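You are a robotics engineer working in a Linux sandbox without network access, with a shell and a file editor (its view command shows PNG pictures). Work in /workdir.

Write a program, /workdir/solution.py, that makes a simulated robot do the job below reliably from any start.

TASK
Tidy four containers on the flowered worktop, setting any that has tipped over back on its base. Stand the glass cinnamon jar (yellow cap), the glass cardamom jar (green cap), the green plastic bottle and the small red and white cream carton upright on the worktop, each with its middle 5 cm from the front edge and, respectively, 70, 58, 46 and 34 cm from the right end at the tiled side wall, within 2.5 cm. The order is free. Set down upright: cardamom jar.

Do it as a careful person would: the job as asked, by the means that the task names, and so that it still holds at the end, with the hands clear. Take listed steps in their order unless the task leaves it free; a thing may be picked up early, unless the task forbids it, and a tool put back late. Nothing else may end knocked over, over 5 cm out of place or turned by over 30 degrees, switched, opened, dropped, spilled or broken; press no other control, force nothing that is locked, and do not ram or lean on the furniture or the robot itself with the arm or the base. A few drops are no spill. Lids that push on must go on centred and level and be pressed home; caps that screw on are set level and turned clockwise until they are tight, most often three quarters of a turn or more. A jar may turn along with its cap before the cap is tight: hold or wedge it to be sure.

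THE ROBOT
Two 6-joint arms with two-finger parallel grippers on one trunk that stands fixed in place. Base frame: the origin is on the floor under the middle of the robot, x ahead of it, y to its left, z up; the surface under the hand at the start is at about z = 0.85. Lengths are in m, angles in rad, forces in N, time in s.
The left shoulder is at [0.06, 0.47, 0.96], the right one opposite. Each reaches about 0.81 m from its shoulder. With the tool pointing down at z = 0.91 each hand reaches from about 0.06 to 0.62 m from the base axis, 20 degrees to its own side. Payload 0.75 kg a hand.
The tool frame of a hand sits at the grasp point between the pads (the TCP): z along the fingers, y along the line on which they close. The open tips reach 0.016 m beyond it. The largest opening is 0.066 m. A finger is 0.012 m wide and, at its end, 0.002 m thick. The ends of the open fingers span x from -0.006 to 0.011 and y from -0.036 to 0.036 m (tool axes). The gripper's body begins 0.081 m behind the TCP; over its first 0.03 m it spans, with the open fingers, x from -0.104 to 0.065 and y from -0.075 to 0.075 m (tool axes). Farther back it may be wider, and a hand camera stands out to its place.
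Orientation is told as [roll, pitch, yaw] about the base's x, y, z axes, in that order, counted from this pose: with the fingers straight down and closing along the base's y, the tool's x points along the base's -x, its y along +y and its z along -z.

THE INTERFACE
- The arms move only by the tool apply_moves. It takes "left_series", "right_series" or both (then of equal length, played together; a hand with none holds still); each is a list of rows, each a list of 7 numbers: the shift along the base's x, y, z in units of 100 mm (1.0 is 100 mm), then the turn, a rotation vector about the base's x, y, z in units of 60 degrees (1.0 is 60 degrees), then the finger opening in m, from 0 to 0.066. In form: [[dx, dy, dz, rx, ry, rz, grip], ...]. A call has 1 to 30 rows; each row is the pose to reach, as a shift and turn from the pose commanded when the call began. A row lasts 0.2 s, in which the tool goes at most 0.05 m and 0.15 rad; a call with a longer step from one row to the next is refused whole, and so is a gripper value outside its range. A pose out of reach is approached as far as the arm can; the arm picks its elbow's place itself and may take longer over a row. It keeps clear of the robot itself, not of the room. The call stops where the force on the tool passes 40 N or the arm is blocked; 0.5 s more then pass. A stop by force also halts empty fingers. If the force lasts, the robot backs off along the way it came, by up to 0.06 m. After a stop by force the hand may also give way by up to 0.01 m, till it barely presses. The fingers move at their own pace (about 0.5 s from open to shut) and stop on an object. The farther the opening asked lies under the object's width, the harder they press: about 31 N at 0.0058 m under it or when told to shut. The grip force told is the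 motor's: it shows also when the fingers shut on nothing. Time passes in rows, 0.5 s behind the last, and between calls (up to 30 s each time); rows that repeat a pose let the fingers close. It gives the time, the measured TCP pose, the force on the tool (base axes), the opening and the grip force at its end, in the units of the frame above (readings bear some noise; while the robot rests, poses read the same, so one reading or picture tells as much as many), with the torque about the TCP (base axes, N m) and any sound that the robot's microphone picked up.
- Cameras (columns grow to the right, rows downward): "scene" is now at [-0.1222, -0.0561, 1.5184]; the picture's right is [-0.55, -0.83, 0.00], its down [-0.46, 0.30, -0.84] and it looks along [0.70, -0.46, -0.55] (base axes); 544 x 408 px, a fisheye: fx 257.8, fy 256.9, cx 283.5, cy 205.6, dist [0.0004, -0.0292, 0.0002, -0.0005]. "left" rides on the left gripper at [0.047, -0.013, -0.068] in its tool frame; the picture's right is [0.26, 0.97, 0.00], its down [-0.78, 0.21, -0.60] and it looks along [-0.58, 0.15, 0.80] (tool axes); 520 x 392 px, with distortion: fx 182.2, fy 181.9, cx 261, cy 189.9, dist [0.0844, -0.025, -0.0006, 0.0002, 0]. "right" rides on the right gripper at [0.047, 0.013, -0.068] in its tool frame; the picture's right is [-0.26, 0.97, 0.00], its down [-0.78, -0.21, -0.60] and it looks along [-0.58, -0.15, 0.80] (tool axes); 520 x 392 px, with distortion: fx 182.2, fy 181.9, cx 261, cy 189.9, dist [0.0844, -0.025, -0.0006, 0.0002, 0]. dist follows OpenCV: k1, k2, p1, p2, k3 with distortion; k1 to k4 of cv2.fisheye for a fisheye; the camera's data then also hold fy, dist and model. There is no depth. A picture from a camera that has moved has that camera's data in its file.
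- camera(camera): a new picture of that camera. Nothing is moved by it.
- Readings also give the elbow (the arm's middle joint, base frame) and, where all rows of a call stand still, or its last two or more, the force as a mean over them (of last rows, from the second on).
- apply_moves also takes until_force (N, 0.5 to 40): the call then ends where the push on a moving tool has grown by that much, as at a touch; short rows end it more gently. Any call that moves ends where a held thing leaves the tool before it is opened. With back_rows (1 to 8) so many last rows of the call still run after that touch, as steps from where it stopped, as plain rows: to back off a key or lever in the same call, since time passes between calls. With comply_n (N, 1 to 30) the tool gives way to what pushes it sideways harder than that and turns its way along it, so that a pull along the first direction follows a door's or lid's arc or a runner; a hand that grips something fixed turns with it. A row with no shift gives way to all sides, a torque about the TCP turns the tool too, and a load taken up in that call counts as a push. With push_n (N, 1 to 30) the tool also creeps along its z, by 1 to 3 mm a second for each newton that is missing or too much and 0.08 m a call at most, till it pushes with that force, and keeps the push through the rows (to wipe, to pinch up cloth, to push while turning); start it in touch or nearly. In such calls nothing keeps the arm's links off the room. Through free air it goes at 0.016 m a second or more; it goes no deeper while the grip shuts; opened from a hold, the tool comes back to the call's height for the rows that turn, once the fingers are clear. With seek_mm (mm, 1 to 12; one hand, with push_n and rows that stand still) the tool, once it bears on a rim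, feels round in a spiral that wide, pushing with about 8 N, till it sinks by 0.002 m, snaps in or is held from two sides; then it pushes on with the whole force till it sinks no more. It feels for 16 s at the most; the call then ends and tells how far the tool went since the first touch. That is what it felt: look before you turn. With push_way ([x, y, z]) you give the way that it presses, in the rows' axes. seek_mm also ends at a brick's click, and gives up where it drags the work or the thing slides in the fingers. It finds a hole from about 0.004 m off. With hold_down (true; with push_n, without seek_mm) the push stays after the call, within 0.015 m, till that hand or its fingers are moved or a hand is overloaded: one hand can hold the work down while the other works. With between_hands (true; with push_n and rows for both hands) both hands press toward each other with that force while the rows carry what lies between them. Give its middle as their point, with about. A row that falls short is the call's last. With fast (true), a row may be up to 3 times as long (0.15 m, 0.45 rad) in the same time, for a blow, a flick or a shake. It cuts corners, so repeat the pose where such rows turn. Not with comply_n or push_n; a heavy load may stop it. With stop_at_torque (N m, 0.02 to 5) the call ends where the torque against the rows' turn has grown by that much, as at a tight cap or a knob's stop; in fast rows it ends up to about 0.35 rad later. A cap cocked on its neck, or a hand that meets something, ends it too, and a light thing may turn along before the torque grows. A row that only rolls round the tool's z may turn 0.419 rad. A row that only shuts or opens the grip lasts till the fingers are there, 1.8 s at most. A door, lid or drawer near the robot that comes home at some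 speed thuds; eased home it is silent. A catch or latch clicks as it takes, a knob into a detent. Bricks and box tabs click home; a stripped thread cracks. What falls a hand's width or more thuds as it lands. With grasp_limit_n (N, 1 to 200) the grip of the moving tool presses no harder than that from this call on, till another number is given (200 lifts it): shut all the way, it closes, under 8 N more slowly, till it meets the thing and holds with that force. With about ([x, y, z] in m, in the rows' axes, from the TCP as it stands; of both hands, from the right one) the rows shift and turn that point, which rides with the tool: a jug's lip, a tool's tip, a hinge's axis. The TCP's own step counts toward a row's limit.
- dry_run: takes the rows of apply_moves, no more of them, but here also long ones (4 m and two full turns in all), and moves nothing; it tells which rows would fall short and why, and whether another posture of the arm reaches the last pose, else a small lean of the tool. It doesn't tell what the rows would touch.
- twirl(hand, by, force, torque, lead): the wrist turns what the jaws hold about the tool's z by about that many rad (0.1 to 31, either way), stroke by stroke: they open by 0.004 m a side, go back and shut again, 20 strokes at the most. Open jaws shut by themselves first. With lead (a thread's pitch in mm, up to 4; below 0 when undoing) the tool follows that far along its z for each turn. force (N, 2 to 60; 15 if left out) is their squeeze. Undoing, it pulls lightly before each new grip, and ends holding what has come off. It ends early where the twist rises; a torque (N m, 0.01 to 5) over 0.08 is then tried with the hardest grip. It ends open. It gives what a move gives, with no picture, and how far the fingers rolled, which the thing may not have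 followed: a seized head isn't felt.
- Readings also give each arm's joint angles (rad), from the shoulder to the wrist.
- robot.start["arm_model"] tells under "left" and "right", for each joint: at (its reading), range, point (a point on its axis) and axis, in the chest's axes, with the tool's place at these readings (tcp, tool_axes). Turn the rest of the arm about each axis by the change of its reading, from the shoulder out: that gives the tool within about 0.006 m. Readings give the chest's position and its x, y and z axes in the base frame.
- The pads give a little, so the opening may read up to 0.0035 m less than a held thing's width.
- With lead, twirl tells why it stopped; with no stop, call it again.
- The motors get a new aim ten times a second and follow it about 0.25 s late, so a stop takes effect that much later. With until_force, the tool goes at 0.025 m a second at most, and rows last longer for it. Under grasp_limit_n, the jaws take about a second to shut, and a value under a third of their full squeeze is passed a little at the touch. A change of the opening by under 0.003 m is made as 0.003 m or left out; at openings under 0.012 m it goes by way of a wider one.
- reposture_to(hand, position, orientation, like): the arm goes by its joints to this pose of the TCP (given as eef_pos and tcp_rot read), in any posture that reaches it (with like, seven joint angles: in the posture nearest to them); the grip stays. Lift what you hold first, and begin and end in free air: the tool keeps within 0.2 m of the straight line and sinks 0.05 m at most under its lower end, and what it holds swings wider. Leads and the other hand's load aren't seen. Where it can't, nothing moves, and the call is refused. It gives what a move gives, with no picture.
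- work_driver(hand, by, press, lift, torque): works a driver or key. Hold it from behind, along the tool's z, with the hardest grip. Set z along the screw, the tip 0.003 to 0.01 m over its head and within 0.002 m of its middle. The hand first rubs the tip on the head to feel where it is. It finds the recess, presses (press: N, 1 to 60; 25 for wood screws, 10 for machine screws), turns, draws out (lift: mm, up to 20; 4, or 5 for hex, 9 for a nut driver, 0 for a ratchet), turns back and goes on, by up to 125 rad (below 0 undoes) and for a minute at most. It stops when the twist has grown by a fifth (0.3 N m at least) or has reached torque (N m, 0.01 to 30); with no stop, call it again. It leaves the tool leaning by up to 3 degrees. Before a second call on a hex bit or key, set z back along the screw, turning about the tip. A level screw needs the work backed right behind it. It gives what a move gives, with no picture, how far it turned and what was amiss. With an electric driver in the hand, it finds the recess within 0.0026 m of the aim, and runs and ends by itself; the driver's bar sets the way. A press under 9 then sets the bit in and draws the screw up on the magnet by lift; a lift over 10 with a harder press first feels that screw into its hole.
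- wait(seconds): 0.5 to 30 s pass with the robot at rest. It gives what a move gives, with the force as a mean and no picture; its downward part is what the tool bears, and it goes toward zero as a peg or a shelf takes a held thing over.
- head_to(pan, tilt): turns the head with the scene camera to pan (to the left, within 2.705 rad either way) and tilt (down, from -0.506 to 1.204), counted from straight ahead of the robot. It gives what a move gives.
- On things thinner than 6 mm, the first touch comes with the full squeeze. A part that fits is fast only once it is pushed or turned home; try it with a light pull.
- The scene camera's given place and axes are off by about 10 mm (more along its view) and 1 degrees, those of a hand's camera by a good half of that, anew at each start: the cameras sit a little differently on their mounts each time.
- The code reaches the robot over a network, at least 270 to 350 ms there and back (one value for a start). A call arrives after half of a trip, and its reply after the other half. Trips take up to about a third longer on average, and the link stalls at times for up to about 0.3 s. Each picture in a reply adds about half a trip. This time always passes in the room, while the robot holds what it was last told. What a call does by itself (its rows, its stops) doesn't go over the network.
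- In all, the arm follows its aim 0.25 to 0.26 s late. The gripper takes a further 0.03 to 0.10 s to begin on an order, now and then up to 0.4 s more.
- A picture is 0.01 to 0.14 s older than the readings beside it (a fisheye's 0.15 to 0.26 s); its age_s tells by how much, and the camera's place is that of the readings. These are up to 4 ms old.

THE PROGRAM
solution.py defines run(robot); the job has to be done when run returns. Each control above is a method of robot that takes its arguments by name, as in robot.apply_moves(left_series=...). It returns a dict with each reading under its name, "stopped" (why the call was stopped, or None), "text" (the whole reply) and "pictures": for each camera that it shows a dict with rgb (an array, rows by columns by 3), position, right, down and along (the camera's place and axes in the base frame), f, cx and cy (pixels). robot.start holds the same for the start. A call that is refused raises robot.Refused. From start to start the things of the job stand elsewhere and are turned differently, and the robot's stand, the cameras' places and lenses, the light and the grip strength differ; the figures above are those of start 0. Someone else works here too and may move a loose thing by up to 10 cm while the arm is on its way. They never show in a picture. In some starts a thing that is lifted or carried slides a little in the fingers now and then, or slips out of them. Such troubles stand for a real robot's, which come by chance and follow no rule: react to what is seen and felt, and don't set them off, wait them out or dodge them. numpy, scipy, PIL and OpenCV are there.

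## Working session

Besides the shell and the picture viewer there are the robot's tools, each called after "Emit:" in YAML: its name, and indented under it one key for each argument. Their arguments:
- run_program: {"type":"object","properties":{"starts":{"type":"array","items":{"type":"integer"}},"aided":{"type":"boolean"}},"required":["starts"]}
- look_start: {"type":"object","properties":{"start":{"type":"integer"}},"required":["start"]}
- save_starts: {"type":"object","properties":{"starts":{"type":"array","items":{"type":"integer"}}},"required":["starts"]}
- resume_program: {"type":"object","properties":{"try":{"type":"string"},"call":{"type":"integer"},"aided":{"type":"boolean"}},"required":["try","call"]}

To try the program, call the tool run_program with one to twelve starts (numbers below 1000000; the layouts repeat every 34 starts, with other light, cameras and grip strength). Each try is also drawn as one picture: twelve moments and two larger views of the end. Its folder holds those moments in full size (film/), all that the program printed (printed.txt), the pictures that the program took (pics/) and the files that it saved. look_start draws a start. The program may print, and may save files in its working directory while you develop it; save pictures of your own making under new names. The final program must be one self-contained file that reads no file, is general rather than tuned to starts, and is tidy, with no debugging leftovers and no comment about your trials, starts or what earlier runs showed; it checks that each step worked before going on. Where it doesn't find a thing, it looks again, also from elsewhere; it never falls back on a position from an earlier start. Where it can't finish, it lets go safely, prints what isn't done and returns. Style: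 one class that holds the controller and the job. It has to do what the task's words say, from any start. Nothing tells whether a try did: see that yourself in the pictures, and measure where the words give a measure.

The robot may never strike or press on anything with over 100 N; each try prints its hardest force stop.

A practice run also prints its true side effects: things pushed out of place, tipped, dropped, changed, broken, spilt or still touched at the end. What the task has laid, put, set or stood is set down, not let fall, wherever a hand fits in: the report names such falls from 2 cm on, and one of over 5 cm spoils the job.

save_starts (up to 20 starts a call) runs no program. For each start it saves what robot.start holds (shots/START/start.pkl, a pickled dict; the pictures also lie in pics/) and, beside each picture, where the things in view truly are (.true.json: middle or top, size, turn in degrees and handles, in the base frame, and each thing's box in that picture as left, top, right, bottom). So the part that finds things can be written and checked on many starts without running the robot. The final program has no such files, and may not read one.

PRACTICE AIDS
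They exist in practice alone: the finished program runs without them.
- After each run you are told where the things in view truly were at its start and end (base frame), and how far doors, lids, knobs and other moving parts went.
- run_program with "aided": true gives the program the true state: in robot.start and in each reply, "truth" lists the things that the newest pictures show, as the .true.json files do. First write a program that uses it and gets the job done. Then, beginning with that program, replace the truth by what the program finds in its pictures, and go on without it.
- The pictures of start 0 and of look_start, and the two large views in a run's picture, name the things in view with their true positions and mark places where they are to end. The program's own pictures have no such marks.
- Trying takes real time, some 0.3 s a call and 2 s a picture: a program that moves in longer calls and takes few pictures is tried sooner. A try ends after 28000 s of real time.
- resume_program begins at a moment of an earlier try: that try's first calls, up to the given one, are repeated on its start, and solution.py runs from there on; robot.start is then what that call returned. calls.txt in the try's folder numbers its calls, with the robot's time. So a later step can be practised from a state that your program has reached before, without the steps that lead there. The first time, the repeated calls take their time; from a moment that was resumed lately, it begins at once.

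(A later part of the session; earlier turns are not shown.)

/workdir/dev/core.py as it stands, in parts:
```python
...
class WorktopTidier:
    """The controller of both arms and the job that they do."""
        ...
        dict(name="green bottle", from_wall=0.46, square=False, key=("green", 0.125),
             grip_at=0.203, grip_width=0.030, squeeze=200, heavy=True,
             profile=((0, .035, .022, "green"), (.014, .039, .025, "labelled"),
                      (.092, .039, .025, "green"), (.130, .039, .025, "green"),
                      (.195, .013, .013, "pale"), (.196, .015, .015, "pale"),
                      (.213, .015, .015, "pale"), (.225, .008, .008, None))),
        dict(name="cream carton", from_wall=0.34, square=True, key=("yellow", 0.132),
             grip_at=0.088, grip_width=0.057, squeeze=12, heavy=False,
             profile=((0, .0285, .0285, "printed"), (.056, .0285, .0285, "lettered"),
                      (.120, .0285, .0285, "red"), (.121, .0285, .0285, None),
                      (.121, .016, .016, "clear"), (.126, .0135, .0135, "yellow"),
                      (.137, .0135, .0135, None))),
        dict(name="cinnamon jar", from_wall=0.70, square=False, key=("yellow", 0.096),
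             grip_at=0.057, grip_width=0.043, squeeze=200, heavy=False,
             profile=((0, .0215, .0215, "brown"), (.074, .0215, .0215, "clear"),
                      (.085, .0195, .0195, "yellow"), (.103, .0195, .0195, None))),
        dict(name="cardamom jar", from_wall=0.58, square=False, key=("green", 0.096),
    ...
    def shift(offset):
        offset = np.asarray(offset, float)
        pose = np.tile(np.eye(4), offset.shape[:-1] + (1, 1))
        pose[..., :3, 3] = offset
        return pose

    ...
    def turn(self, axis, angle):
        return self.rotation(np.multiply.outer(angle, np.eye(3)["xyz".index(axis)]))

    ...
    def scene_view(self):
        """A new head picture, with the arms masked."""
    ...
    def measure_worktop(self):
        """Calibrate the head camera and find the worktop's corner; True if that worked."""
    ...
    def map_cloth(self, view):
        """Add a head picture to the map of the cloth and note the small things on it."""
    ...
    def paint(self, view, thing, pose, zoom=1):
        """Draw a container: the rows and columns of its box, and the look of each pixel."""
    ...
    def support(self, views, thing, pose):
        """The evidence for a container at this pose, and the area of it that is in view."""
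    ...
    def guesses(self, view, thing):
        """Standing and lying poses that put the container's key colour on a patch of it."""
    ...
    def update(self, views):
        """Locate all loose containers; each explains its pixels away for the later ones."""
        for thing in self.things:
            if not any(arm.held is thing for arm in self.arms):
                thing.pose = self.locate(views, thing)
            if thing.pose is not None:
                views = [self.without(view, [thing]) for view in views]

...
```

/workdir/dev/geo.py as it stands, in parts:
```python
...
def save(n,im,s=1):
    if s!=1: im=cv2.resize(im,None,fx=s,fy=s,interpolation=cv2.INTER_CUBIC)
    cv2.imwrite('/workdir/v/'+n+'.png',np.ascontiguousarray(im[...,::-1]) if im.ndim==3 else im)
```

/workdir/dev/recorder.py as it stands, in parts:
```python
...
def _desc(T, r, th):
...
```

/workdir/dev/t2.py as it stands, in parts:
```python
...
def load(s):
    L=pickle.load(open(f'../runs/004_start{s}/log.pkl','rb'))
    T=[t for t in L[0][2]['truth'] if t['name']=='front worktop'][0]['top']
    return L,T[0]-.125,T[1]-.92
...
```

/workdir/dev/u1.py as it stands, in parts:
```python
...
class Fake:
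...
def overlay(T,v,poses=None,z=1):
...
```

```bash
cd /workdir; sed -n 830,1240p dev/core.py
```

```text
        shares = self.random.uniform(0, 1, (150, 1))
        vias = (start + shares * (goal - start) + [0, -0.3, 0, 0, 0, 0]
                + self.random.normal(0, 0.3, (150, 6)))
        vias = np.clip(vias, self.JOINT_LOW + self.JOINT_EASE, self.JOINT_HIGH - self.JOINT_EASE)
        vias = np.vstack([(start + goal) / 2, vias])
        lengths = norm(vias - start, axis=1) + norm(vias - goal, axis=1)
        wanted = min(0.04, self.arm_gap(arm, np.array([start, goal])).min() - 0.002)
        best, widest = None, min(wanted, self.LEAST_GAP) - 0.001
        for via in vias[np.argsort(lengths)]:
            path = self.subdivide(np.array([start, via, goal]), 0.04)
            gap = self.arm_gap(arm, path, over_top=0).min()
            if gap > widest:
                best, widest = path, gap
            if gap >= wanted:
                break
        return best is not None and self.follow(arm, best, self.FREE)

    def park(self):
        """Raise both hands out of the head camera's view of the worktop."""
        for arm in self.arms:
            if not self.travel(arm, self.PARKED):
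                self.withdraw(arm)
                self.travel(arm, self.PARKED)

    def backed_off(self, pose, distance):
        """Tool poses back along the fingers and upward, in the plane between the pads."""
        up = np.array([0, 0, 1]) - pose[..., 2:3, 1] * pose[..., :3, 1]
        way = up - pose[..., :3, 2]
        way = way / norm(way, axis=-1, keepdims=True)
        return self.shift(np.multiply.outer(distance, way)) @ pose

    def withdraw(self, arm):
        pose = self.tool_pose(arm)
        return any(self.reach(arm, self.backed_off(pose, distance))
                   for distance in (self.HOVER, self.NEAR))

    # ------------------------------------------------------------------ planning

    def balls(self, arm, joints, opening):
        """Centres and radii of balls that cover the hand and the arm."""
        finger = self.FINGER_BALLS + [0, opening / 2, 0, 0]
        camera = [*self.apply(arm.camera.pose, [0, 0, -0.008]), 0.017]
        hand = np.vstack([finger, finger * [1, -1, 1, 1], self.BODY_BALLS, camera])
        elbow, wrist, _ = self.chain(arm, joints + arm.error[:6])
        back = np.outer(np.linspace(0, -0.25, 7), [0, 0, 1])
        centres = [self.apply(self.tool_pose(arm, joints), hand[:, :3]),
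                   self.apply(arm.shoulder @ wrist, back), self.apply(arm.shoulder @ elbow, back)]
        return np.concatenate(centres, axis=-2), np.append(hand[:, 3], [0.038] * 2 * len(back))

    @staticmethod
    def signed(excess):
        """Distance from a solid, given by how far a point exceeds it along each axis."""
        return norm(np.maximum(excess, 0), axis=0) + np.minimum(np.max(excess, axis=0), 0)

    def room_gap(self, places):
        places = places[..., None, :]
        excess = np.maximum(self.KEEP_OUT[:, 0] - places, places - self.KEEP_OUT[:, 1])
        return self.signed(np.moveaxis(excess, -1, 0)).min(axis=-1)

    def thing_gap(self, thing, pose, points):
        """Distances of points from a container; rough for those that are far from it."""
        points = self.apply(inv(pose), points)
        gaps = norm(points - thing.middle, axis=-1) - thing.middle[2] - 0.01
        near = gaps < 0.09
        x, y, z = points[near].T[..., None]
        low, high = thing.sections[:-1].T, thing.sections[1:].T
        share = self.ramp(z, low[0], high[0] + 1e-9)
        wide, deep = (low[k] + share * (high[k] - low[k]) for k in (1, 2))
        if thing.square:
            sideways = self.signed([abs(x) - wide, abs(y) - deep])
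        else:
            sideways = np.hypot(x, y) * (1 - 1 / (np.hypot(x / wide, y / deep) + 1e-9))
        gaps[near] = self.signed([sideways, np.maximum(low[0] - z, z - high[0])]).min(axis=-1)
        return gaps

    def gap(self, points, but=None):
        """Distances of points from the room and the containers."""
        gaps = [self.thing_gap(thing, thing.pose, points) for thing in self.found(but)]
        return np.min([self.room_gap(self.apply(inv(self.corner), points)), *gaps], axis=0)

    def arm_gap(self, arm, joints, opening=OPEN, but=None, over_top=0.025):
        """The arm's least distance from anything; the worktop may be nearer by over_top."""
        centres, radii = self.balls(arm, joints, opening)
        height = centres[..., 2] - radii - self.TOP
        height = np.where(height > self.LEAST_GAP, height + over_top, height)
        return np.minimum(self.gap(centres, but) - radii, height).min(axis=-1)

    def littered(self, points):
        """For each list of points, how nearly (0 to 1) it brushes small things on the cloth."""
        x, y, z = np.moveaxis(self.apply(inv(self.corner), points), -1, 0)
        aside = map_coordinates(self.litter, [x / self.CELL, y / self.CELL], order=0,
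                                mode="nearest")
        return self.ramp(np.maximum(aside, z - self.LITTER_HEIGHT), 0.008, 0).max(axis=-1)

    def possible(self, path, slack=0.0):
        """Whether paths (along the first axis) keep within the joints' ranges, without jumps."""
        inside = (path > self.JOINT_LOW - slack) & (path < self.JOINT_HIGH + slack)
        return inside.all(axis=(0, -1)) & (abs(np.diff(path, axis=0)) < 0.7).all(axis=(0, -1))

    def strain(self, path, slack=0.0):
        """The cost of paths for coming near the joints' limits."""
        room = np.minimum(path - self.JOINT_LOW, self.JOINT_HIGH - path)
        cost = (self.ramp(room, self.JOINT_EASE, 0) ** 2).max(axis=0).sum(axis=-1)
        return np.where(self.possible(path, slack), cost, np.inf)

    def crowding(self, gaps, least=LEAST_GAP):
        """The cost of paths for these gaps along them."""
        cost = self.ramp(gaps, self.EASY_GAP, 0) ** 2
        return np.where(gaps.min(axis=0) > least, 2 * (cost.max(axis=0) + cost.mean(axis=0)),
                        np.inf)

    def access(self, arm, thing, tools):
        """The cost of bringing the open hand to each of these poses, or away from it."""
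        paths = self.solve(arm, self.backed_off(tools, np.linspace(0, self.HOVER, 6)))
        cost = self.strain(paths)
        able = np.isfinite(cost)
        if able.any():
            cost[able] += self.crowding(self.arm_gap(arm, paths[:, able], but=thing))
            cost[able] += self.littered(self.balls(arm, paths[0, able], self.OPEN)[0])
        return cost

    def grips(self, arm, thing):
        """Usable grips as (cost, the tool's pose in the container's frame), the best first.

        A lying container is best taken with the hand leaning halfway toward its cap:
        the hand then leans as far the other way once the container stands.
        """
        if self.upright(thing.pose):
            sides = np.arange(0, 360, 90 if thing.square else 30)
            leans, best = (0, 20, 40, 60), 10
        else:
            sides, leans, best = (0,), (40, 45, 55, 65, 75, 85), 45
        choices = np.radians(list(itertools.product(sides, leans, (-90, 90))))
        side, lean, roll = choices.T
        grips = (self.shift([0, 0, thing.grip_at]) @ self.turn("z", side)
                 @ self.turn("x", np.pi - lean) @ self.turn("z", roll) @ inv(self.shift(self.PAD)))
        cost = self.access(arm, thing, thing.pose @ grips) + abs(lean - np.radians(best))
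        centres, radii = self.balls(arm, self.solve(arm, thing.pose @ grips), self.OPEN)
        body = (self.thing_gap(thing, thing.pose, centres) - radii)[:, 2 * len(self.FINGER_BALLS):]
        cost[body.min(axis=1) < 0.008] = np.inf
        cost += self.random.uniform(0, 0.5 * thing.failures, len(cost))
        return [(cost[k], grips[k]) for k in np.argsort(cost) if np.isfinite(cost[k])]

    def righting(self, pose):
        """The shortest turn that stands a container up."""
        axis = np.cross(pose[:3, 2], [0, 0, 1])
        return axis / (norm(axis) + 1e-12) * np.arccos(np.clip(pose[2, 2], -1, 1))

    def stood(self, pose, spot, spin):
        """The pose after righting it, spinning it about the vertical and moving it to a spot."""
        return (self.shift(spot) @ self.turn("z", spin) @ self.rotation(self.righting(pose))
                @ self.shift(-pose[:3, 3]) @ pose)

    def routes(self, thing, spot, spin):
        """Ways (time, way, pose) to bring a container upright over a spot, and their costs."""
        time = np.linspace(0, 1, 29)[:, None]
        timings = ((0, .6, .4, 1, .4, 1), (0, 1, 0, 1, 0, 1), (0, .5, 0, .5, .5, 1),
                   (.4, 1, 0, .6, 0, 1))
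        detours = [(0, 0)] + [(size * np.cos(angle), size * np.sin(angle))
                              for size in (0.06, 0.14) for angle in np.arange(8) * np.pi / 4]
        ways = np.array([[*timing, *detour, rise] for timing in timings for detour in detours
                         for rise in (0, 0.02, 0.06, 0.14)])
        tilting, spinning, moving = (self.ramp(time, ways[:, k], ways[:, k + 1]) for k in (0, 2, 4))
        held = self.apply(thing.pose, [0, 0, thing.grip_at])
        poses = (self.turn("z", spin * spinning)
                 @ self.rotation(tilting[..., None] * self.righting(thing.pose))
                 @ self.shift(-held) @ thing.pose)
        poses[..., :2, 3] += (held[:2] + moving[..., None] * (spot - held)[:2]
                              + np.sin(np.pi * time)[..., None] * ways[:, 6:8])
        lowest = (poses[..., 2, :3] @ thing.rings.reshape(-1, 3).T).min(axis=-1)
        rise = ways[:, 8] * self.ramp(np.minimum(time, 1 - time), 0, 0.15)
        poses[..., 2, 3] = self.TOP + self.CARRY_HEIGHT + rise - lowest
        cost = 4 * norm(ways[:, 6:8], axis=1) + 30 * ways[:, 8]
        if thing.heavy:
            # Held by its neck, a heavy thing trails its base: pull it lengthwise only.
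            step = np.diff(poses[..., :2, 3], axis=0)
            axis = poses[1:, :, :2, 2]
            astray = norm(step, axis=-1) * norm(axis, axis=-1) - (step * axis).sum(axis=-1)
            cost += 20 * astray.sum(axis=0)
        return poses, cost

    def plan_carry(self, arm, thing, grip, spot, budget=np.inf, slack=0.0):
        """The best way, within the budget, to stand a gripped container on a spot, or None."""
        spins = np.radians(np.arange(-180, 181, 15))
        ends = self.access(arm, thing, self.stood(thing.pose, spot, spins) @ grip)
        ends += 0.4 * abs(spins)
        heights = thing.sections[:, 0]
        skin = self.resample(thing.rings.reshape(len(heights), -1), heights,
                             np.linspace(0, heights[-1], 9)).reshape(-1, 3)
        touching = min(self.gap(self.apply(thing.pose, skin), thing).min(), self.LEAST_GAP)
        best = None
        for k in np.argsort(ends)[:8]:
            if ends[k] >= budget:
                break
            poses, costs = self.routes(thing, spot, spins[k])
            paths = self.solve(arm, poses @ grip)
            costs += ends[k] + self.strain(paths, slack)
            for way in np.argsort(costs):
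                if costs[way] >= budget:
                    break
                points = self.apply(poses[:, way], skin)
                cost = costs[way] + self.crowding(self.gap(points, thing).min(axis=1),
                                                  touching - 0.002)
                if cost < budget:
                    gaps = self.arm_gap(arm, paths[:, way], thing.grip_width, thing)
                    cost += self.crowding(gaps) + 1.5 * self.littered(points).max()
                if cost < budget:
                    best = Record(cost=cost, path=paths[:, way])
                    budget = cost - 0.1
        return best

    def plan(self, thing, spot):
        """The best arm and grip with which to stand a container on a spot, or None."""
        outline = self.apply(self.shift(spot), thing.rings * [0.7, 0.7, 1])
        if self.gap(outline, thing).min() < self.LEAST_GAP:
            return None
        options = [(cost, arm, grip) for arm in self.arms
                   for cost, grip in self.grips(arm, thing)[:8]]
        best, budget = None, 12.0
        for cost, arm, grip in sorted(options, key=lambda option: option[0]):
            carry = self.plan_carry(arm, thing, grip, spot, budget - cost)
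            if carry:
                best = Record(thing=thing, spot=spot, arm=arm, grip=grip, cost=cost + carry.cost)
                budget = best.cost - 0.1
        return best

    def spare_spots(self, thing):
        """Free places behind the row where a container can stand for a while, the nearest first."""
        spots = self.grid(self.corner, np.arange(0.12, 0.3, 0.05), np.arange(0.15, 0.86, 0.05))
        spots = spots.reshape(-1, 3)
        room = self.gap(spots + [0, 0, 0.03], thing)
        away = norm(spots - self.apply(thing.pose, [0, 0, thing.grip_at]), axis=1)
        cost = away + norm(spots - thing.goal, axis=1) - 4 * np.minimum(room, 0.12)
        foot = self.apply(self.shift(spots), np.vstack([thing.rings[0], thing.rings[0] / 2]))
        usable = (room > 0.06) & (self.littered(foot) == 0)
        if self.upright(thing.pose):
            usable &= norm(spots - thing.pose[:3, 3], axis=1) > 0.08
        return spots[usable][np.argsort(cost[usable])][:4]

    def next_move(self):
        """The next move: to a goal where that is possible, otherwise to a spare spot."""
        waiting = sorted((thing for thing in self.found() if not self.done(thing)),
                         key=lambda thing: (thing.failures // 2, -thing.from_wall))
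        moves = []
        for thing in waiting:
            move = self.plan(thing, thing.goal)
            if move and move.cost < 3:
                return move
            moves += [move] if move else []
        if moves:
            return min(moves, key=lambda move: move.cost)
        for thing in sorted(waiting, key=lambda thing: self.upright(thing.pose)):
            for spot in self.spare_spots(thing):
                move = self.plan(thing, spot)
                if move:
                    return move
        return None

    # ------------------------------------------------------------------- the job

    def miss(self, thing):
        return norm((self.apply(thing.pose, thing.middle) - thing.goal)[:2])

    def done(self, thing):
        return (thing.pose is not None and self.upright(thing.pose)
                and self.miss(thing) < self.NEAR_ENOUGH)

    def still_there(self, arm, thing):
        """Look again from close by; False if the container is no longer where it was."""
        before = thing.pose
        scene = self.scene_view()
        self.update([scene])
        seen, thing.pose = thing.pose, before
        views = [self.hand_view(arm), scene]
        pose = self.refine(views, thing, before)
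        evidence, area = self.support(views, thing, pose)
        if self.upright(before) and not thing.square:
            pose = self.shift(pose[:3, 3] - before[:3, 3]) @ before
        moved = norm(self.apply(pose, thing.rings) - self.apply(before, thing.rings), axis=-1).max()
        there = evidence > 0.12 * area and moved < 0.02
        thing.pose = pose if there or seen is None else seen
        return there

    def pick(self, move):
        """Close in on the container, looking at each stop, and grip it; True if it is held."""
        arm, thing = move.arm, move.thing

        def stop(distance):
            return self.backed_off(thing.pose @ move.grip, distance)

        if not self.travel(arm, self.solve(arm, stop(self.HOVER))):
            return False
        self.reach(arm, stop(self.HOVER))
        for distance in (self.NEAR, 0.0):
            if not self.still_there(arm, thing):
                return False
            clear = self.arm_gap(arm, self.line(arm, stop(distance)), but=thing).min() > 0
            if not clear or not self.reach(arm, stop(distance), within=0.002):
                return False
        self.set_grip(arm, 0.0, thing.squeeze)
        if not self.gripping(arm, thing):
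            return False
        # The pads centre and square up what they close on.
        slip = self.difference(inv(self.tool_pose(arm)) @ thing.pose @ move.grip, np.eye(4))
        arm.held, arm.hold = thing, self.motion(slip * [1, 0, 1, 0, 1, 0]) @ inv(move.grip)
        return True

    def gripping(self, arm, thing):
        return abs(self.opening(arm) - thing.grip_width + 0.002) < 0.008

    def carry(self, arm, spot):
        """Bring the held container upright over the spot; True once it is seen to be so."""
        thing = arm.held
        for _ in range(3):
            thing.pose = self.tool_pose(arm) @ arm.hold
            carry = self.plan_carry(arm, thing, inv(arm.hold), spot, slack=0.03)
            if carry is None:
                return False
            self.follow(arm, carry.path, self.LADEN)
            if self.opening(arm) < 0.008:
                arm.held = None
                return False
            self.state = self.robot.wait(seconds=0.5)
            self.check_hold(arm)
            if (norm(self.righting(thing.pose)) < 0.12
                    and norm((thing.pose[:3, 3] - spot)[:2]) < 0.03):
                return True
        return False

    def set_down(self, arm, spot=None):
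        """Lower the held container, upright on a spot or as it is, until the worktop bears it."""
        thing = arm.held
        pose = self.tool_pose(arm) @ arm.hold
        if spot is not None:
            pose = self.stood(pose, spot, 0.0)
            self.reach(arm, self.shift([0, 0, 0.008]) @ pose @ inv(arm.hold), within=0.003)
        drop = self.apply(pose, thing.rings)[..., 2].min() - self.TOP
        target = self.shift([0, 0, -drop]) @ pose @ inv(arm.hold)
        self.reach(arm, target)
        stalls = 0
        for _ in range(12):
            height = self.tool_pose(arm)[2, 3]
            target[2, 3] = height - 0.003
            moved = self.reach(arm, target)
            stalls += not moved or height - self.tool_pose(arm)[2, 3] < 0.0012
            if stalls == 2:
                break
        thing.pose = self.tool_pose(arm) @ arm.hold
        arm.held = None

    def let_go(self, arm):
        """Put down whatever the hand still holds, open it and draw it back."""
        if arm.held is not None:
            self.set_down(arm)
        if arm.grip != self.OPEN:
            self.set_grip(arm, self.OPEN)
        if self.arm_gap(arm, self.joints(arm), over_top=0) < self.EASY_GAP:
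            self.withdraw(arm)

    def perform(self, move):
        arm = move.arm
        if self.pick(move) and self.carry(arm, move.spot):
            self.set_down(arm, move.spot)
        else:
            move.thing.failures += 1
        self.let_go(arm)

    def tidy(self):
        for arm in self.arms:
            self.reach(arm, self.shift([0, 0, 0.04]) @ self.tool_pose(arm))
            self.follow(arm, self.PARKED, self.FREE)
        if not self.measure_worktop():
            print("The worktop's front edge and side wall were not found.")
            return
        self.survey()
        for _ in range(self.MOST_MOVES):
            move = self.next_move()
            if move is None:
                return
            if not move.arm.sightings:
                self.look_around(move.arm)
            if move.arm.sightings:
                self.perform(move)
            self.survey()

    def report(self):
        for thing in self.things:
            if thing.pose is None:
                print(f"Not done: the {thing.name} was not found.")
            elif not self.upright(thing.pose):
                print(f"Not done: the {thing.name} is not upright.")
            else:
                print(f"{'Done' if self.done(thing) else 'Not done'}: the {thing.name} stands "
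                      f"{100 * self.miss(thing):.1f} cm from its place.")

    def run(self):
        try:
            self.tidy()
        except self.robot.Refused as refusal:
            print(f"Stopped, as the robot refused a call: {refusal}")
            for arm in self.arms:
                if arm.grip != self.OPEN:
                    self.let_go(arm)
        self.report()


def run(robot):
    WorktopTidier(robot).run()
```

```bash
cd /workdir; cat dev/recorder.py dev/build.sh dev/u1.py mont.py; sed -n 1,60p dev/geo.py; ls runs/004_start3 runs/005_start3; cat runs/004_start3/calls.txt | head -80
```

```text
# ---- development recorder
import pickle, time, traceback
class _Rec:
    def __init__(s, robot):
        s._r = robot; s.start = robot.start; s.Refused = robot.Refused; s.log = [('start', {}, robot.start)]; s.truth = {}
    def __getattr__(s, name):
        def f(**k):
            o = getattr(s._r, name)(**k); s.log.append((name, k, o))
            if o.get('pictures'):
                for t in o.get('truth') or []: s.truth[t['name']] = t
            extra = [l for l in o['text'].split('\n') if name != 'camera' and not l.startswith(('t:', 'left_', 'right_', 'chest', 'head pan', 'left joints', 'right joints'))]
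            if extra: s.say('  !!', name, extra)
            return o
        return f
    def say(s, *a):
        open('trace.txt', 'a').write(f"[{len(s.log)-1}] " + ' '.join(str(x) for x in a) + '\n')
_N = {'green bottle': 'washing-up liquid', 'cream carton': 'single cream carton', 'cinnamon jar': 'spice jar', 'cardamom jar': 'cardamom jar'}
def _mm(a): return np.round(np.asarray(a) * 1000).astype(int).tolist()
def _desc(T, r, th):
    if th.pose is None: return th.name + ' None'
    h = {'green bottle': .1125, 'cream carton': .0665}.get(th.name, .05)
    c = T.apply(th.pose, [0, 0, h]); yaw = np.degrees(np.arctan2(th.pose[1, 0], th.pose[0, 0])); tilt = np.degrees(np.arccos(np.clip(th.pose[2, 2], -1, 1)))
    s = f"{th.name.split()[0]} {_mm(c)} y{yaw:.0f} t{tilt:.0f}"
    t = r.truth.get(_N[th.name])
    if t:
        per = 360 if tilt > 45 else 90 if th.square else 180
        s += f" (err {_mm(c - t['centre'])} y{(yaw - t['yaw'] + per / 2) % per - per / 2:.0f} true t{t['tilt']})"
    return s
def _hook(T, r):
    def wrap(name, after):
        f = getattr(T, name)
        def g(*a, **k):
            t = time.process_time(); o = f(*a, **k); m = after(o, *a, **k)
            if m is not None: r.say(name, m, '' if time.process_time() - t < 2 else f'cpu {time.process_time() - t:.0f}')
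            return o
        setattr(T, name, g)
    T.snaps = []; ag = [0]
    def snap(v, tag): T.snaps.append((len(r.log) - 1, tag, Record(**{k: x for k, x in vars(v).items() if k not in ('evidence', 'area', 'dark')}), [t.pose for t in T.things]))
    last = {}
    def hv(o, arm, raw=None):
        last['hand'] = o
        d = T.difference(o.pose @ inv(arm.mount), last['guess'] @ inv(arm.mount))
        return f"{arm.side} agree {ag[0]:.2f} d {_mm(d)}" if raw is not None or ag[0] < .82 or norm(d[:3]) > .003 or arm.held else None
    wrap('align', lambda o, *a: ag.__setitem__(0, o[1]))
    wrap('match_cloth', lambda o, v, **k: last.__setitem__('guess', v.pose))
    wrap('hand_view', hv)
    wrap('scene_view', lambda o: last.__setitem__('scene', o))
    q = lambda v, th: '-' if th.pose is None else '%.0f/%.0f' % T.support([v], th, th.pose)
    wrap('measure_worktop', lambda o: f"{o} {_mm(T.corner[:2, 3]) if o else ''} {_mm(T.corner[1, 0]) if o else ''} mount {_mm(T.difference(T.head_mount, np.eye(4)))}")
    wrap('survey', lambda o: (snap(last['scene'], 'survey'), ' | '.join(_desc(T, r, t) + ' ' + q(last['scene'], t) for t in T.things))[1])
    wrap('next_move', lambda o: 'none' if o is None else f"{o.thing.name} {o.arm.side} cost {o.cost:.2f} spot {_mm(o.spot[:2])} lean {np.degrees(np.arccos(-o.grip[2, 2])):.0f} t={T.state['t']}")
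    def both(th, tag):
        snap(last['hand'], tag); snap(last['scene'], tag)
        return f"{_desc(T, r, th)} {q(last['hand'], th)} {q(last['scene'], th)}"
    wrap('still_there', lambda o, arm, th: f"{o} " + both(th, 'near'))
    wrap('check_hold', lambda o, arm: both(arm.held, 'held') + f" tcp in thing {_mm(inv(arm.hold)[:3, 3])} lean {np.degrees(np.arccos(-arm.hold[2, 2])):.0f} w {T.opening(arm)}" if arm.held else 'lost')
    wrap('set_grip', lambda o, arm, *a, **k: f"{T.opening(arm)} {T.state[arm.side + '_gripper_force']} N")
    wrap('reach', lambda o, arm, pose, within=9: f"{o} off {_mm(T.difference(T.tool_pose(arm), pose)[:3])} z {T.tool_pose(arm)[2, 3]:.4f} F {T.state[arm.side + '_ft_force']}" if (VERBOSE and (within < 1 or arm.held)) or not o else None)
    for n in ('pick', 'carry', 'travel', 'withdraw'): wrap(n, lambda o, *a, **k: None if o else 'FAILED')
VERBOSE = True
def run(robot):
    r = _Rec(robot); T = WorktopTidier(r); _hook(T, r)
    try: T.run()
    except Exception: r.say(traceback.format_exc()); raise
    finally:
        r.say('end t', T.state['t'], 'cpu', round(time.process_time()))
        pickle.dump((r.log, T.snaps, T.white, T.corner), open('log.pkl', 'wb'))
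#!/bin/bash
cd /workdir/dev; if [ "$1" = final ]; then cp core.py ../solution.py; else cat core.py recorder.py $1 > ../solution.py; fi
import pickle,time,sys,numpy as np,cv2
from core import *
from geo import save
class Fake:
    Refused=KeyError
    def __init__(s,start): s.start=start; s.q=[]
    def head_to(s,**k): pass
    def camera(s,camera): return s.q.pop(0)
def overlay(T,v,poses=None,z=1):
    im=cv2.resize((255*(v.rgb/255)**.75).astype(np.uint8),None,fx=z,fy=z,interpolation=cv2.INTER_CUBIC)
    for th,p in zip(T.things,poses or [t.pose for t in T.things]):
        if p is None: continue
        r,c,l=T.paint(v,th,p,z); r0=r[0,0]*z+z-(r[:,0]==r[0,0]).sum(); c0=c[0]*z+z-(c==c[0]).sum()
        for k in np.unique(l)[1:]:
            cs,_=cv2.findContours((l==k).astype(np.uint8),cv2.RETR_LIST,cv2.CHAIN_APPROX_NONE,offset=(int(c0),int(r0)))
            for cc in cs: im[cc[::2,0,1],cc[::2,0,0]]=(255,0,255)
    cs,_=cv2.findContours(cv2.resize(v.free.astype(np.uint8),None,fx=z,fy=z),cv2.RETR_LIST,cv2.CHAIN_APPROX_NONE); cv2.drawContours(im,cs,-1,(0,255,255),1)
    return im
if __name__=='__main__':
  exec(open('recorder.py').read())
  ims=[]
  for s in (3,11,20,34):
    L=pickle.load(open(f'../runs/004_start{s}/log.pkl','rb')); R=Fake(L[0][2]); T=WorktopTidier(R)
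    R.truth={t['name']:t for n,k,o in L for t in o['truth']}
    S=[o for n,k,o in L[1:] if 'scene' in o['pictures']]; R.q=S[1:]+S[:1]*2; T.state=L[3][2]
    t=time.time(); print(s,T.measure_worktop(),T.corner[:2,3].round(4),T.corner[1,0].round(4),time.time()-t)
    t=time.time(); v=T.scene_view(); T.update([v]); T.map_cloth(v); print(time.time()-t)
    for th in T.things: print('  ',_desc(T,R,th),np.round(T.support([v],th,th.pose),1))
    ims.append(overlay(T,v,z=3)[330:780,560:1340])
    for arm in T.arms:
        P=[(L[i-1][2],T.make_view(o['pictures'][arm.side])) for i,(n,k,o) in enumerate(L) if i and arm.side in o['pictures']][:12]
        T.state=P[0][0]; arm.mount=T.fit_hand_mount(arm,[arm.camera.rgb,P[0][1].rgb,P[1][1].rgb]); t=time.time(); res=[]
        for st,p in P:
            T.state=st; n=len(arm.sightings); hv=T.hand_view(arm,p); res.append(len(arm.sightings)-n)
        print('  ',arm.side,res,_mm(arm.error),(time.time()-t)/len(P))
    t=time.time(); m=T.next_move(); print(m.thing.name,m.arm.side,m.cost,time.time()-t)
  save('a',np.vstack([np.hstack(ims[:2]),np.hstack(ims[2:])]))
import cv2,sys,numpy as np
def mont(files,out,cols=3,scale=1):
    ims=[cv2.imread(f) if isinstance(f,str) else f for f in files]
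    h=max(i.shape[0] for i in ims); w=max(i.shape[1] for i in ims)
    ims=[cv2.copyMakeBorder(i,0,h-i.shape[0],0,w-i.shape[1],0) for i in ims]
    for i,f in zip(ims,files):
        if isinstance(f,str): cv2.putText(i,f.split('/')[-1][:-4],(3,h-6),0,.5,(0,255,255),1)
    while len(ims)%cols: ims.append(ims[0]*0)
    m=np.vstack([np.hstack(ims[i:i+cols]) for i in range(0,len(ims),cols)])
    if scale!=1: m=cv2.resize(m,None,fx=scale,fy=scale,interpolation=cv2.INTER_CUBIC if scale>1 else cv2.INTER_AREA)
    cv2.imwrite(out,m)
if __name__=='__main__':
    mont(sys.argv[3:],'v/a.png',int(sys.argv[1]),float(sys.argv[2]))
import numpy as np, cv2, pickle
from scipy.spatial.transform import Rotation as Rot
from scipy.optimize import least_squares
from types import SimpleNamespace as NS
TOP=0.85
def view(p):
    return NS(rgb=p['rgb'],p=np.array(p['position']),R=Rot.from_matrix(np.column_stack([p['right'],p['down'],p['along']])).as_matrix(),f=np.array([p['f'],p['fy']]),c=np.array([p['cx'],p['cy']]),dist=np.array(p['dist']),fish=p['model']=='fisheye')
def moved(v,d):
    w=NS(**vars(v)); w.p=v.p+v.R@d[:3]; w.R=v.R@Rot.from_rotvec(d[3:6]).as_matrix()
    if len(d)>6: w.f=v.f*(1+d[6]); w.c=v.c+d[7:9]*200
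    return w
def project(v,P):
    q=(P-v.p)@v.R; k=v.dist
    r=np.hypot(q[...,0],q[...,1])+1e-12
    if v.fish:
        t=np.arctan2(r,q[...,2]); t2=t*t
        xy=q[...,:2]*(t*(1+t2*(k[0]+t2*(k[1]+t2*(k[2]+t2*k[3]))))/r)[...,None]
        ok=t<1.05
    else:
        z=np.maximum(q[...,2],r/1.9); x=q[...,0]/z; y=q[...,1]/z; s=x*x+y*y
        g=1+s*(k[0]+s*(k[1]+s*k[4]))
        xy=np.stack([x*g+2*k[2]*x*y+k[3]*(s+2*x*x),y*g+k[2]*(s+2*y*y)+2*k[3]*x*y],-1)
        ok=q[...,2]>r/1.85
    uv=xy*v.f+v.c; h,w=v.rgb.shape[:2]
    return uv,ok&(uv[...,0]>=0)&(uv[...,0]<=w-1)&(uv[...,1]>=0)&(uv[...,1]<=h-1)
def rays(v,uv):
    K=np.array([[v.f[0],0,v.c[0]],[0,v.f[1],v.c[1]],[0,0,1]])
    u=np.asarray(uv,float).reshape(-1,1,2)
    xy=(cv2.fisheye.undistortPoints(u,K,v.dist) if v.fish else cv2.undistortPointsIter(u,K,v.dist,None,None,(3,30,1e-9))).reshape(-1,2)
    d=np.column_stack([xy,np.ones(len(xy))])@v.R.T
    return d/np.linalg.norm(d,axis=1)[:,None]
def onplane(v,uv,z=TOP):
    d=rays(v,uv); return v.p+d*((z-v.p[2])/d[:,2])[:,None]
def grid(x0,x1,y0,y1,res,z=TOP):
    X,Y=np.meshgrid(np.arange(x1,x0,-res),np.arange(y1,y0,-res),indexing='ij')
    return np.stack([X,Y,np.full_like(X,z)],-1)
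def ortho(v,G,img=None):
    uv,ok=project(v,G); uv=uv.astype(np.float32)
    return cv2.remap(v.rgb if img is None else img,uv[...,0],uv[...,1],cv2.INTER_CUBIC),ok
def save(n,im,s=1):
    if s!=1: im=cv2.resize(im,None,fx=s,fy=s,interpolation=cv2.INTER_CUBIC)
    cv2.imwrite('/workdir/v/'+n+'.png',np.ascontiguousarray(im[...,::-1]) if im.ndim==3 else im)
runs/004_start3:
calls.txt
film
film.png
log.pkl
pics
printed.txt
solution.py

runs/005_start3:
calls.txt
film
film.png
log.pkl
pics
printed.txt
solution.py
1 2.2 s apply_moves
2 4.5 s apply_moves
3 7.2 s apply_moves
4 8.6 s head_to
5 9.0 s camera
6 11.1 s head_to
7 11.4 s camera
8 13.9 s head_to
9 14.3 s camera
10 16.2 s head_to
11 16.6 s camera
12 18.7 s head_to
13 19.2 s camera
14 21.0 s head_to
15 23.7 s apply_moves
16 25.7 s apply_moves
17 26.0 s camera
18 28.7 s apply_moves
19 29.1 s camera
20 30.4 s apply_moves
21 30.8 s camera
22 33.0 s apply_moves
23 33.5 s camera
24 35.9 s apply_moves
25 36.3 s camera
26 39.2 s apply_moves
27 39.6 s camera
28 43.5 s apply_moves
29 43.8 s camera
30 47.3 s apply_moves
31 47.7 s camera
32 49.9 s apply_moves
33 50.3 s camera
34 56.4 s apply_moves
35 56.7 s camera
36 60.8 s apply_moves
37 61.2 s camera
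38 63.7 s apply_moves
39 64.1 s camera
40 65.9 s apply_moves
41 66.3 s camera
42 68.1 s apply_moves
43 68.5 s camera
44 70.3 s apply_moves
45 70.7 s camera
46 73.7 s apply_moves
47 74.1 s camera
48 76.2 s apply_moves
49 76.6 s camera
50 78.5 s apply_moves
51 78.9 s camera
52 81.4 s apply_moves
53 81.8 s camera
54 84.6 s apply_moves
55 85.0 s camera
56 89.0 s apply_moves
57 89.3 s camera
58 92.8 s apply_moves
59 93.2 s camera
```

```bash
cd /workdir/dev; cat > u2.py <<'E'
from u1 import *
exec(open('recorder.py').read())
ims=[]
for s in (3,11,20,34):
    L=pickle.load(open(f'../runs/004_start{s}/log.pkl','rb')); R=Fake(L[0][2]); T=WorktopTidier(R)
    R.truth={t['name']:t for n,k,o in L for t in o['truth']}
    S=[o for n,k,o in L[1:] if 'scene' in o['pictures']]; R.q=S[1:]+S[:1]*2; T.state=L[3][2]
    t=time.time(); print(s,T.measure_worktop(),T.corner[:2,3].round(4),T.corner[1,0].round(4),time.time()-t)
    t=time.time(); v=T.scene_view(); T.update([v]); T.map_cloth(v); print(time.time()-t)
    for th in T.things: print('  ',_desc(T,R,th),th.pose is not None and np.round(T.support([v],th,th.pose),1), len(list(T.guesses(v,th))))
    a=overlay(T,v,z=3)[330:780,560:1340]
    e=np.dstack([v.evidence[...,T.LOOKS.index(k)]/(v.area+1e-9) for k in ('red','yellow','lettered')])
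    e=cv2.resize(((e+1)*127).astype(np.uint8),None,fx=3,fy=3,interpolation=0)[330:780,560:1340]
    ims.append(np.hstack([a,e]))
save('a',np.vstack(ims))
E
python3 u2.py
```

```text
3 True [ 0.2173 -0.6675] -0.0025 4.09765887260437
0.7682473659515381
   green [378, -289, 875] y-91 t90 (err [0, 2, 0] y-1 true t90) [21.1 41.3] 6
   cream carton None False 4
   cinnamon [357, 54, 871] y-88 t90 (err [-4, 2, -1] y2 true t90) [ 4.6 17.3] 4
   cardamom [361, -98, 871] y-86 t90 (err [1, 4, -1] y4 true t90) [ 3.6 17.1] 6
11 True [ 0.271 -0.668] 0.0 2.6156246662139893
0.7082364559173584
   green [431, -291, 875] y-91 t90 (err [3, 0, 0] y-1 true t90) [18.8 36.1] 34
   cream [228, 49, 878] y121 t90 (err [-268, 445, -38] y8 true t0) [12.8 44.2] 4
   cinnamon [414, 54, 871] y-88 t90 (err [3, 2, -1] y2 true t90) [ 3.6 15.3] 4
   cardamom [414, -99, 871] y-87 t90 (err [4, 3, -1] y3 true t90) [ 4.7 15.1] 34
20 True [ 0.271 -0.62 ] 0.0 3.2834463119506836
0.6990251541137695
   green [422, -234, 875] y-84 t90 (err [1, 0, 0] y-1 true t90) [19.  38.7] 6
   cream [226, 95, 878] y126 t90 (err [-255, 401, -38] y8 true t0) [10.4 42.3] 4
   cinnamon [412, 103, 871] y-88 t90 (err [1, 1, -1] y2 true t90) [ 4.5 14.9] 4
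   cardamom [413, -50, 871] y-86 t90 (err [3, 2, -1] y4 true t90) [ 3.1 15.2] 6
34 True [ 0.22  -0.618] 0.0 2.8878233432769775
0.712637186050415
   green [366, -182, 875] y-99 t90 (err [0, 1, 0] y-2 true t90) [20.7 44.7] 14
   cream [215, -262, 878] y103 t90 (err [-136, 20, 0] y-139 true t91) [ 6.8 46.5] 4
   cinnamon [361, 104, 871] y-88 t90 (err [0, 2, -1] y2 true t90) [ 5.5 16.9] 4
   cardamom [362, -47, 871] y-87 t90 (err [2, 5, -1] y3 true t90) [ 4.  17.3] 14
```

View /workdir/v/a.png

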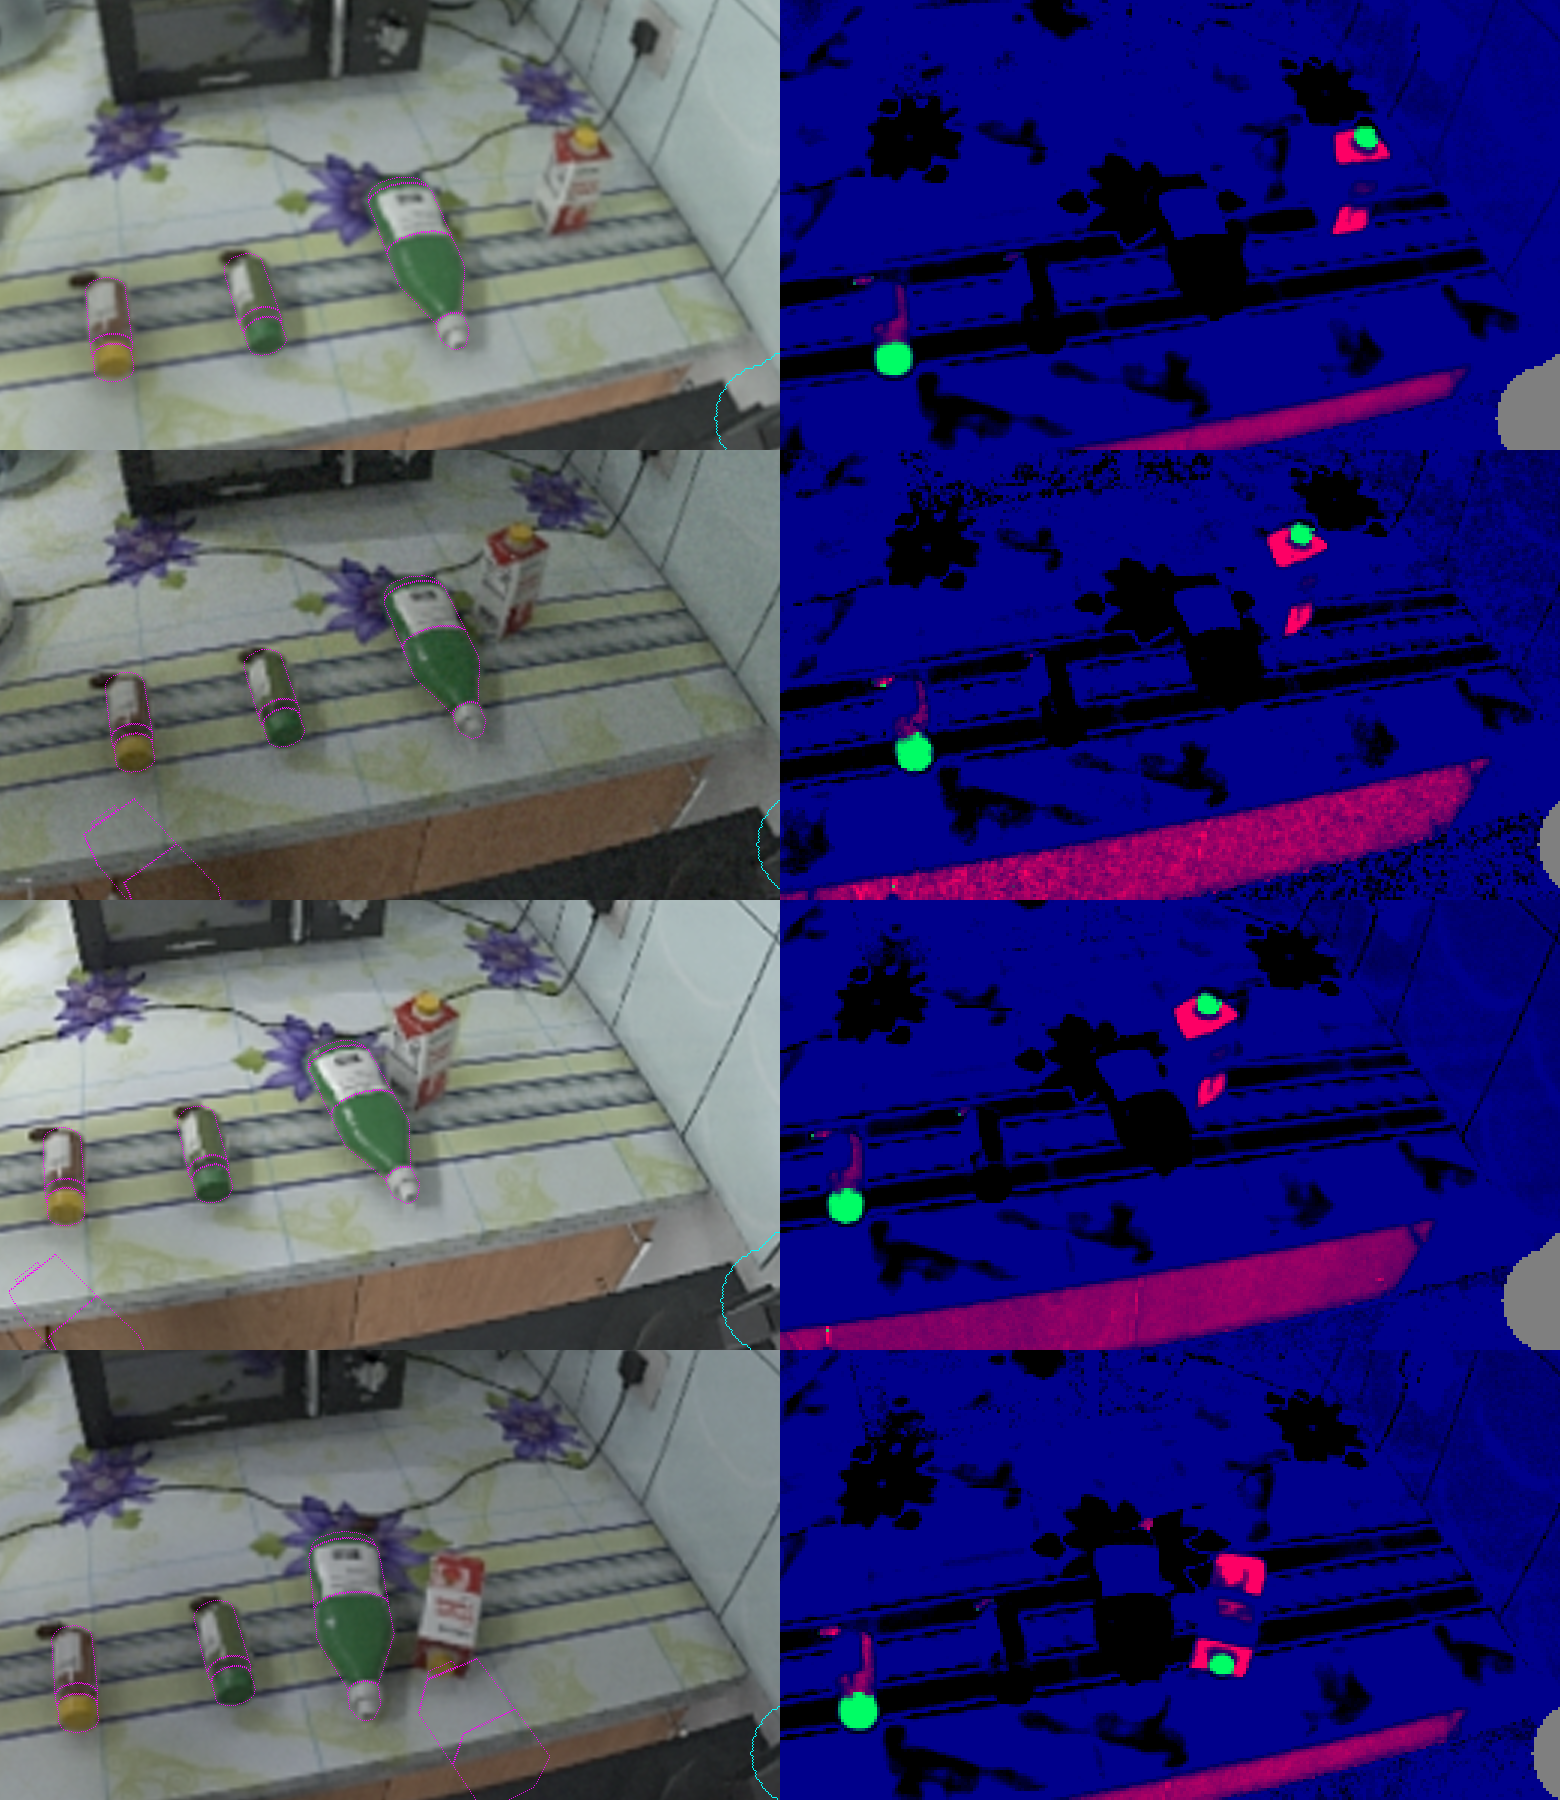

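```bash
cd /workdir/dev; cat > u2.py <<'E'
from u1 import *
exec(open('recorder.py').read())
ims=[]
for s in (3,):
    L=pickle.load(open(f'../runs/004_start{s}/log.pkl','rb')); R=Fake(L[0][2]); T=WorktopTidier(R)
    R.truth={t['name']:t for n,k,o in L for t in o['truth']}
    S=[o for n,k,o in L[1:] if 'scene' in o['pictures']]; R.q=S[1:]+S[:1]*2; T.state=L[3][2]
    T.measure_worktop(); v=T.scene_view(); th=T.things[1]
    print(R.truth['single cream carton'])
    for P in T.guesses(v,th):
        m=[T.support([v],th,p)[0] for p in P]; k=np.argmax(m); print(P[k][:3,3].round(3),np.round(m,1))
    t=R.truth['single cream carton']; p=T.shift([*t['centre'][:2],.85])@T.turn('z',np.radians(t['yaw']))
    print(T.support([v],th,p)); r,c,l=T.paint(v,th,p,1); 
    for row in l: print(''.join('%x'%x for x in row))
E
python3 u2.py
```

```text
{'name': 'single cream carton', 'centre': [0.435, -0.488, 0.916], 'size': [0.057, 0.057, 0.133], 'yaw': 91.0, 'tilt': 0, 'foot_top_z': [0.85, 0.983]}
[ 0.436 -0.485  0.85 ] [4.5 3.6 3.4 4.3 4.4 3.5 3.4 4.3]
[ 0.455 -0.482  0.878] [-6.9 -4.2 -0.4  0.3 -0.2 -2.9 -4.6 -4.5 -3.1 -1.6 -0.6 -0.7 -1.  -1.5
 -2.2 -2.7 -3.7 -6.3 -8.3 -9.7 -8.7 -8.  -7.9 -7.7 -7.2]
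[0.241 0.038 0.85 ] [-10.8 -12.4 -12.4 -11.9 -10.7 -12.4 -12.5 -11.8]
[0.187 0.087 0.878] [-12.5 -12.2  -8.3  -5.5  -2.6  -1.3  -1.9  -8.  -14.2 -16.6 -17.4 -16.8
 -15.1 -14.8 -12.7 -11.   -9.3  -6.7  -4.3  -3.7  -5.7  -8.9 -10.  -11.7
 -12.5]
(np.float64(4.091116350911506), np.float64(28.999732223738103))
0000000000000000000222200000000
0000000000000042222222200000000
0000000044444442222222220000000
0000000084444422222222222000000
0000000088444112222222222200000
0000000888444412222222222200000
0000000888844411222222222240000
0000000888884441122222222244000
0000008888884444122222222244000
0000008888888444111111111144400
0000008888888844411111144444440
0000088888888844444444444444444
0000088888888884444444444444444
0000088888888888444444488888880
0000888888888888888888888888880
0000888888888888888888888888800
0000888888888888888888888888800
0000788888888888888888888888800
0007788888888888888888888888000
0007778888888888888888888888000
0007778888888888888888888888000
0077777888888888888888888880000
0077777788888888888888888880000
0077777788888888888888888800000
0777777778888888888888888800000
0777777777888888888888888800000
0777777777888888888887777000000
0777777777788887777777777000000
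0777777777777777777777770000000
0077777777777777777777770000000
0077777777777777777777700000000
0007777777777777777777700000000
0007777777777777777777700000000
0000777777777777777777000000000
0000077777777777777777000000000
0000077777777777777770000000000
0000007777777777777770000000000
0000007777777777000000000000000
0000000777000000000000000000000
```

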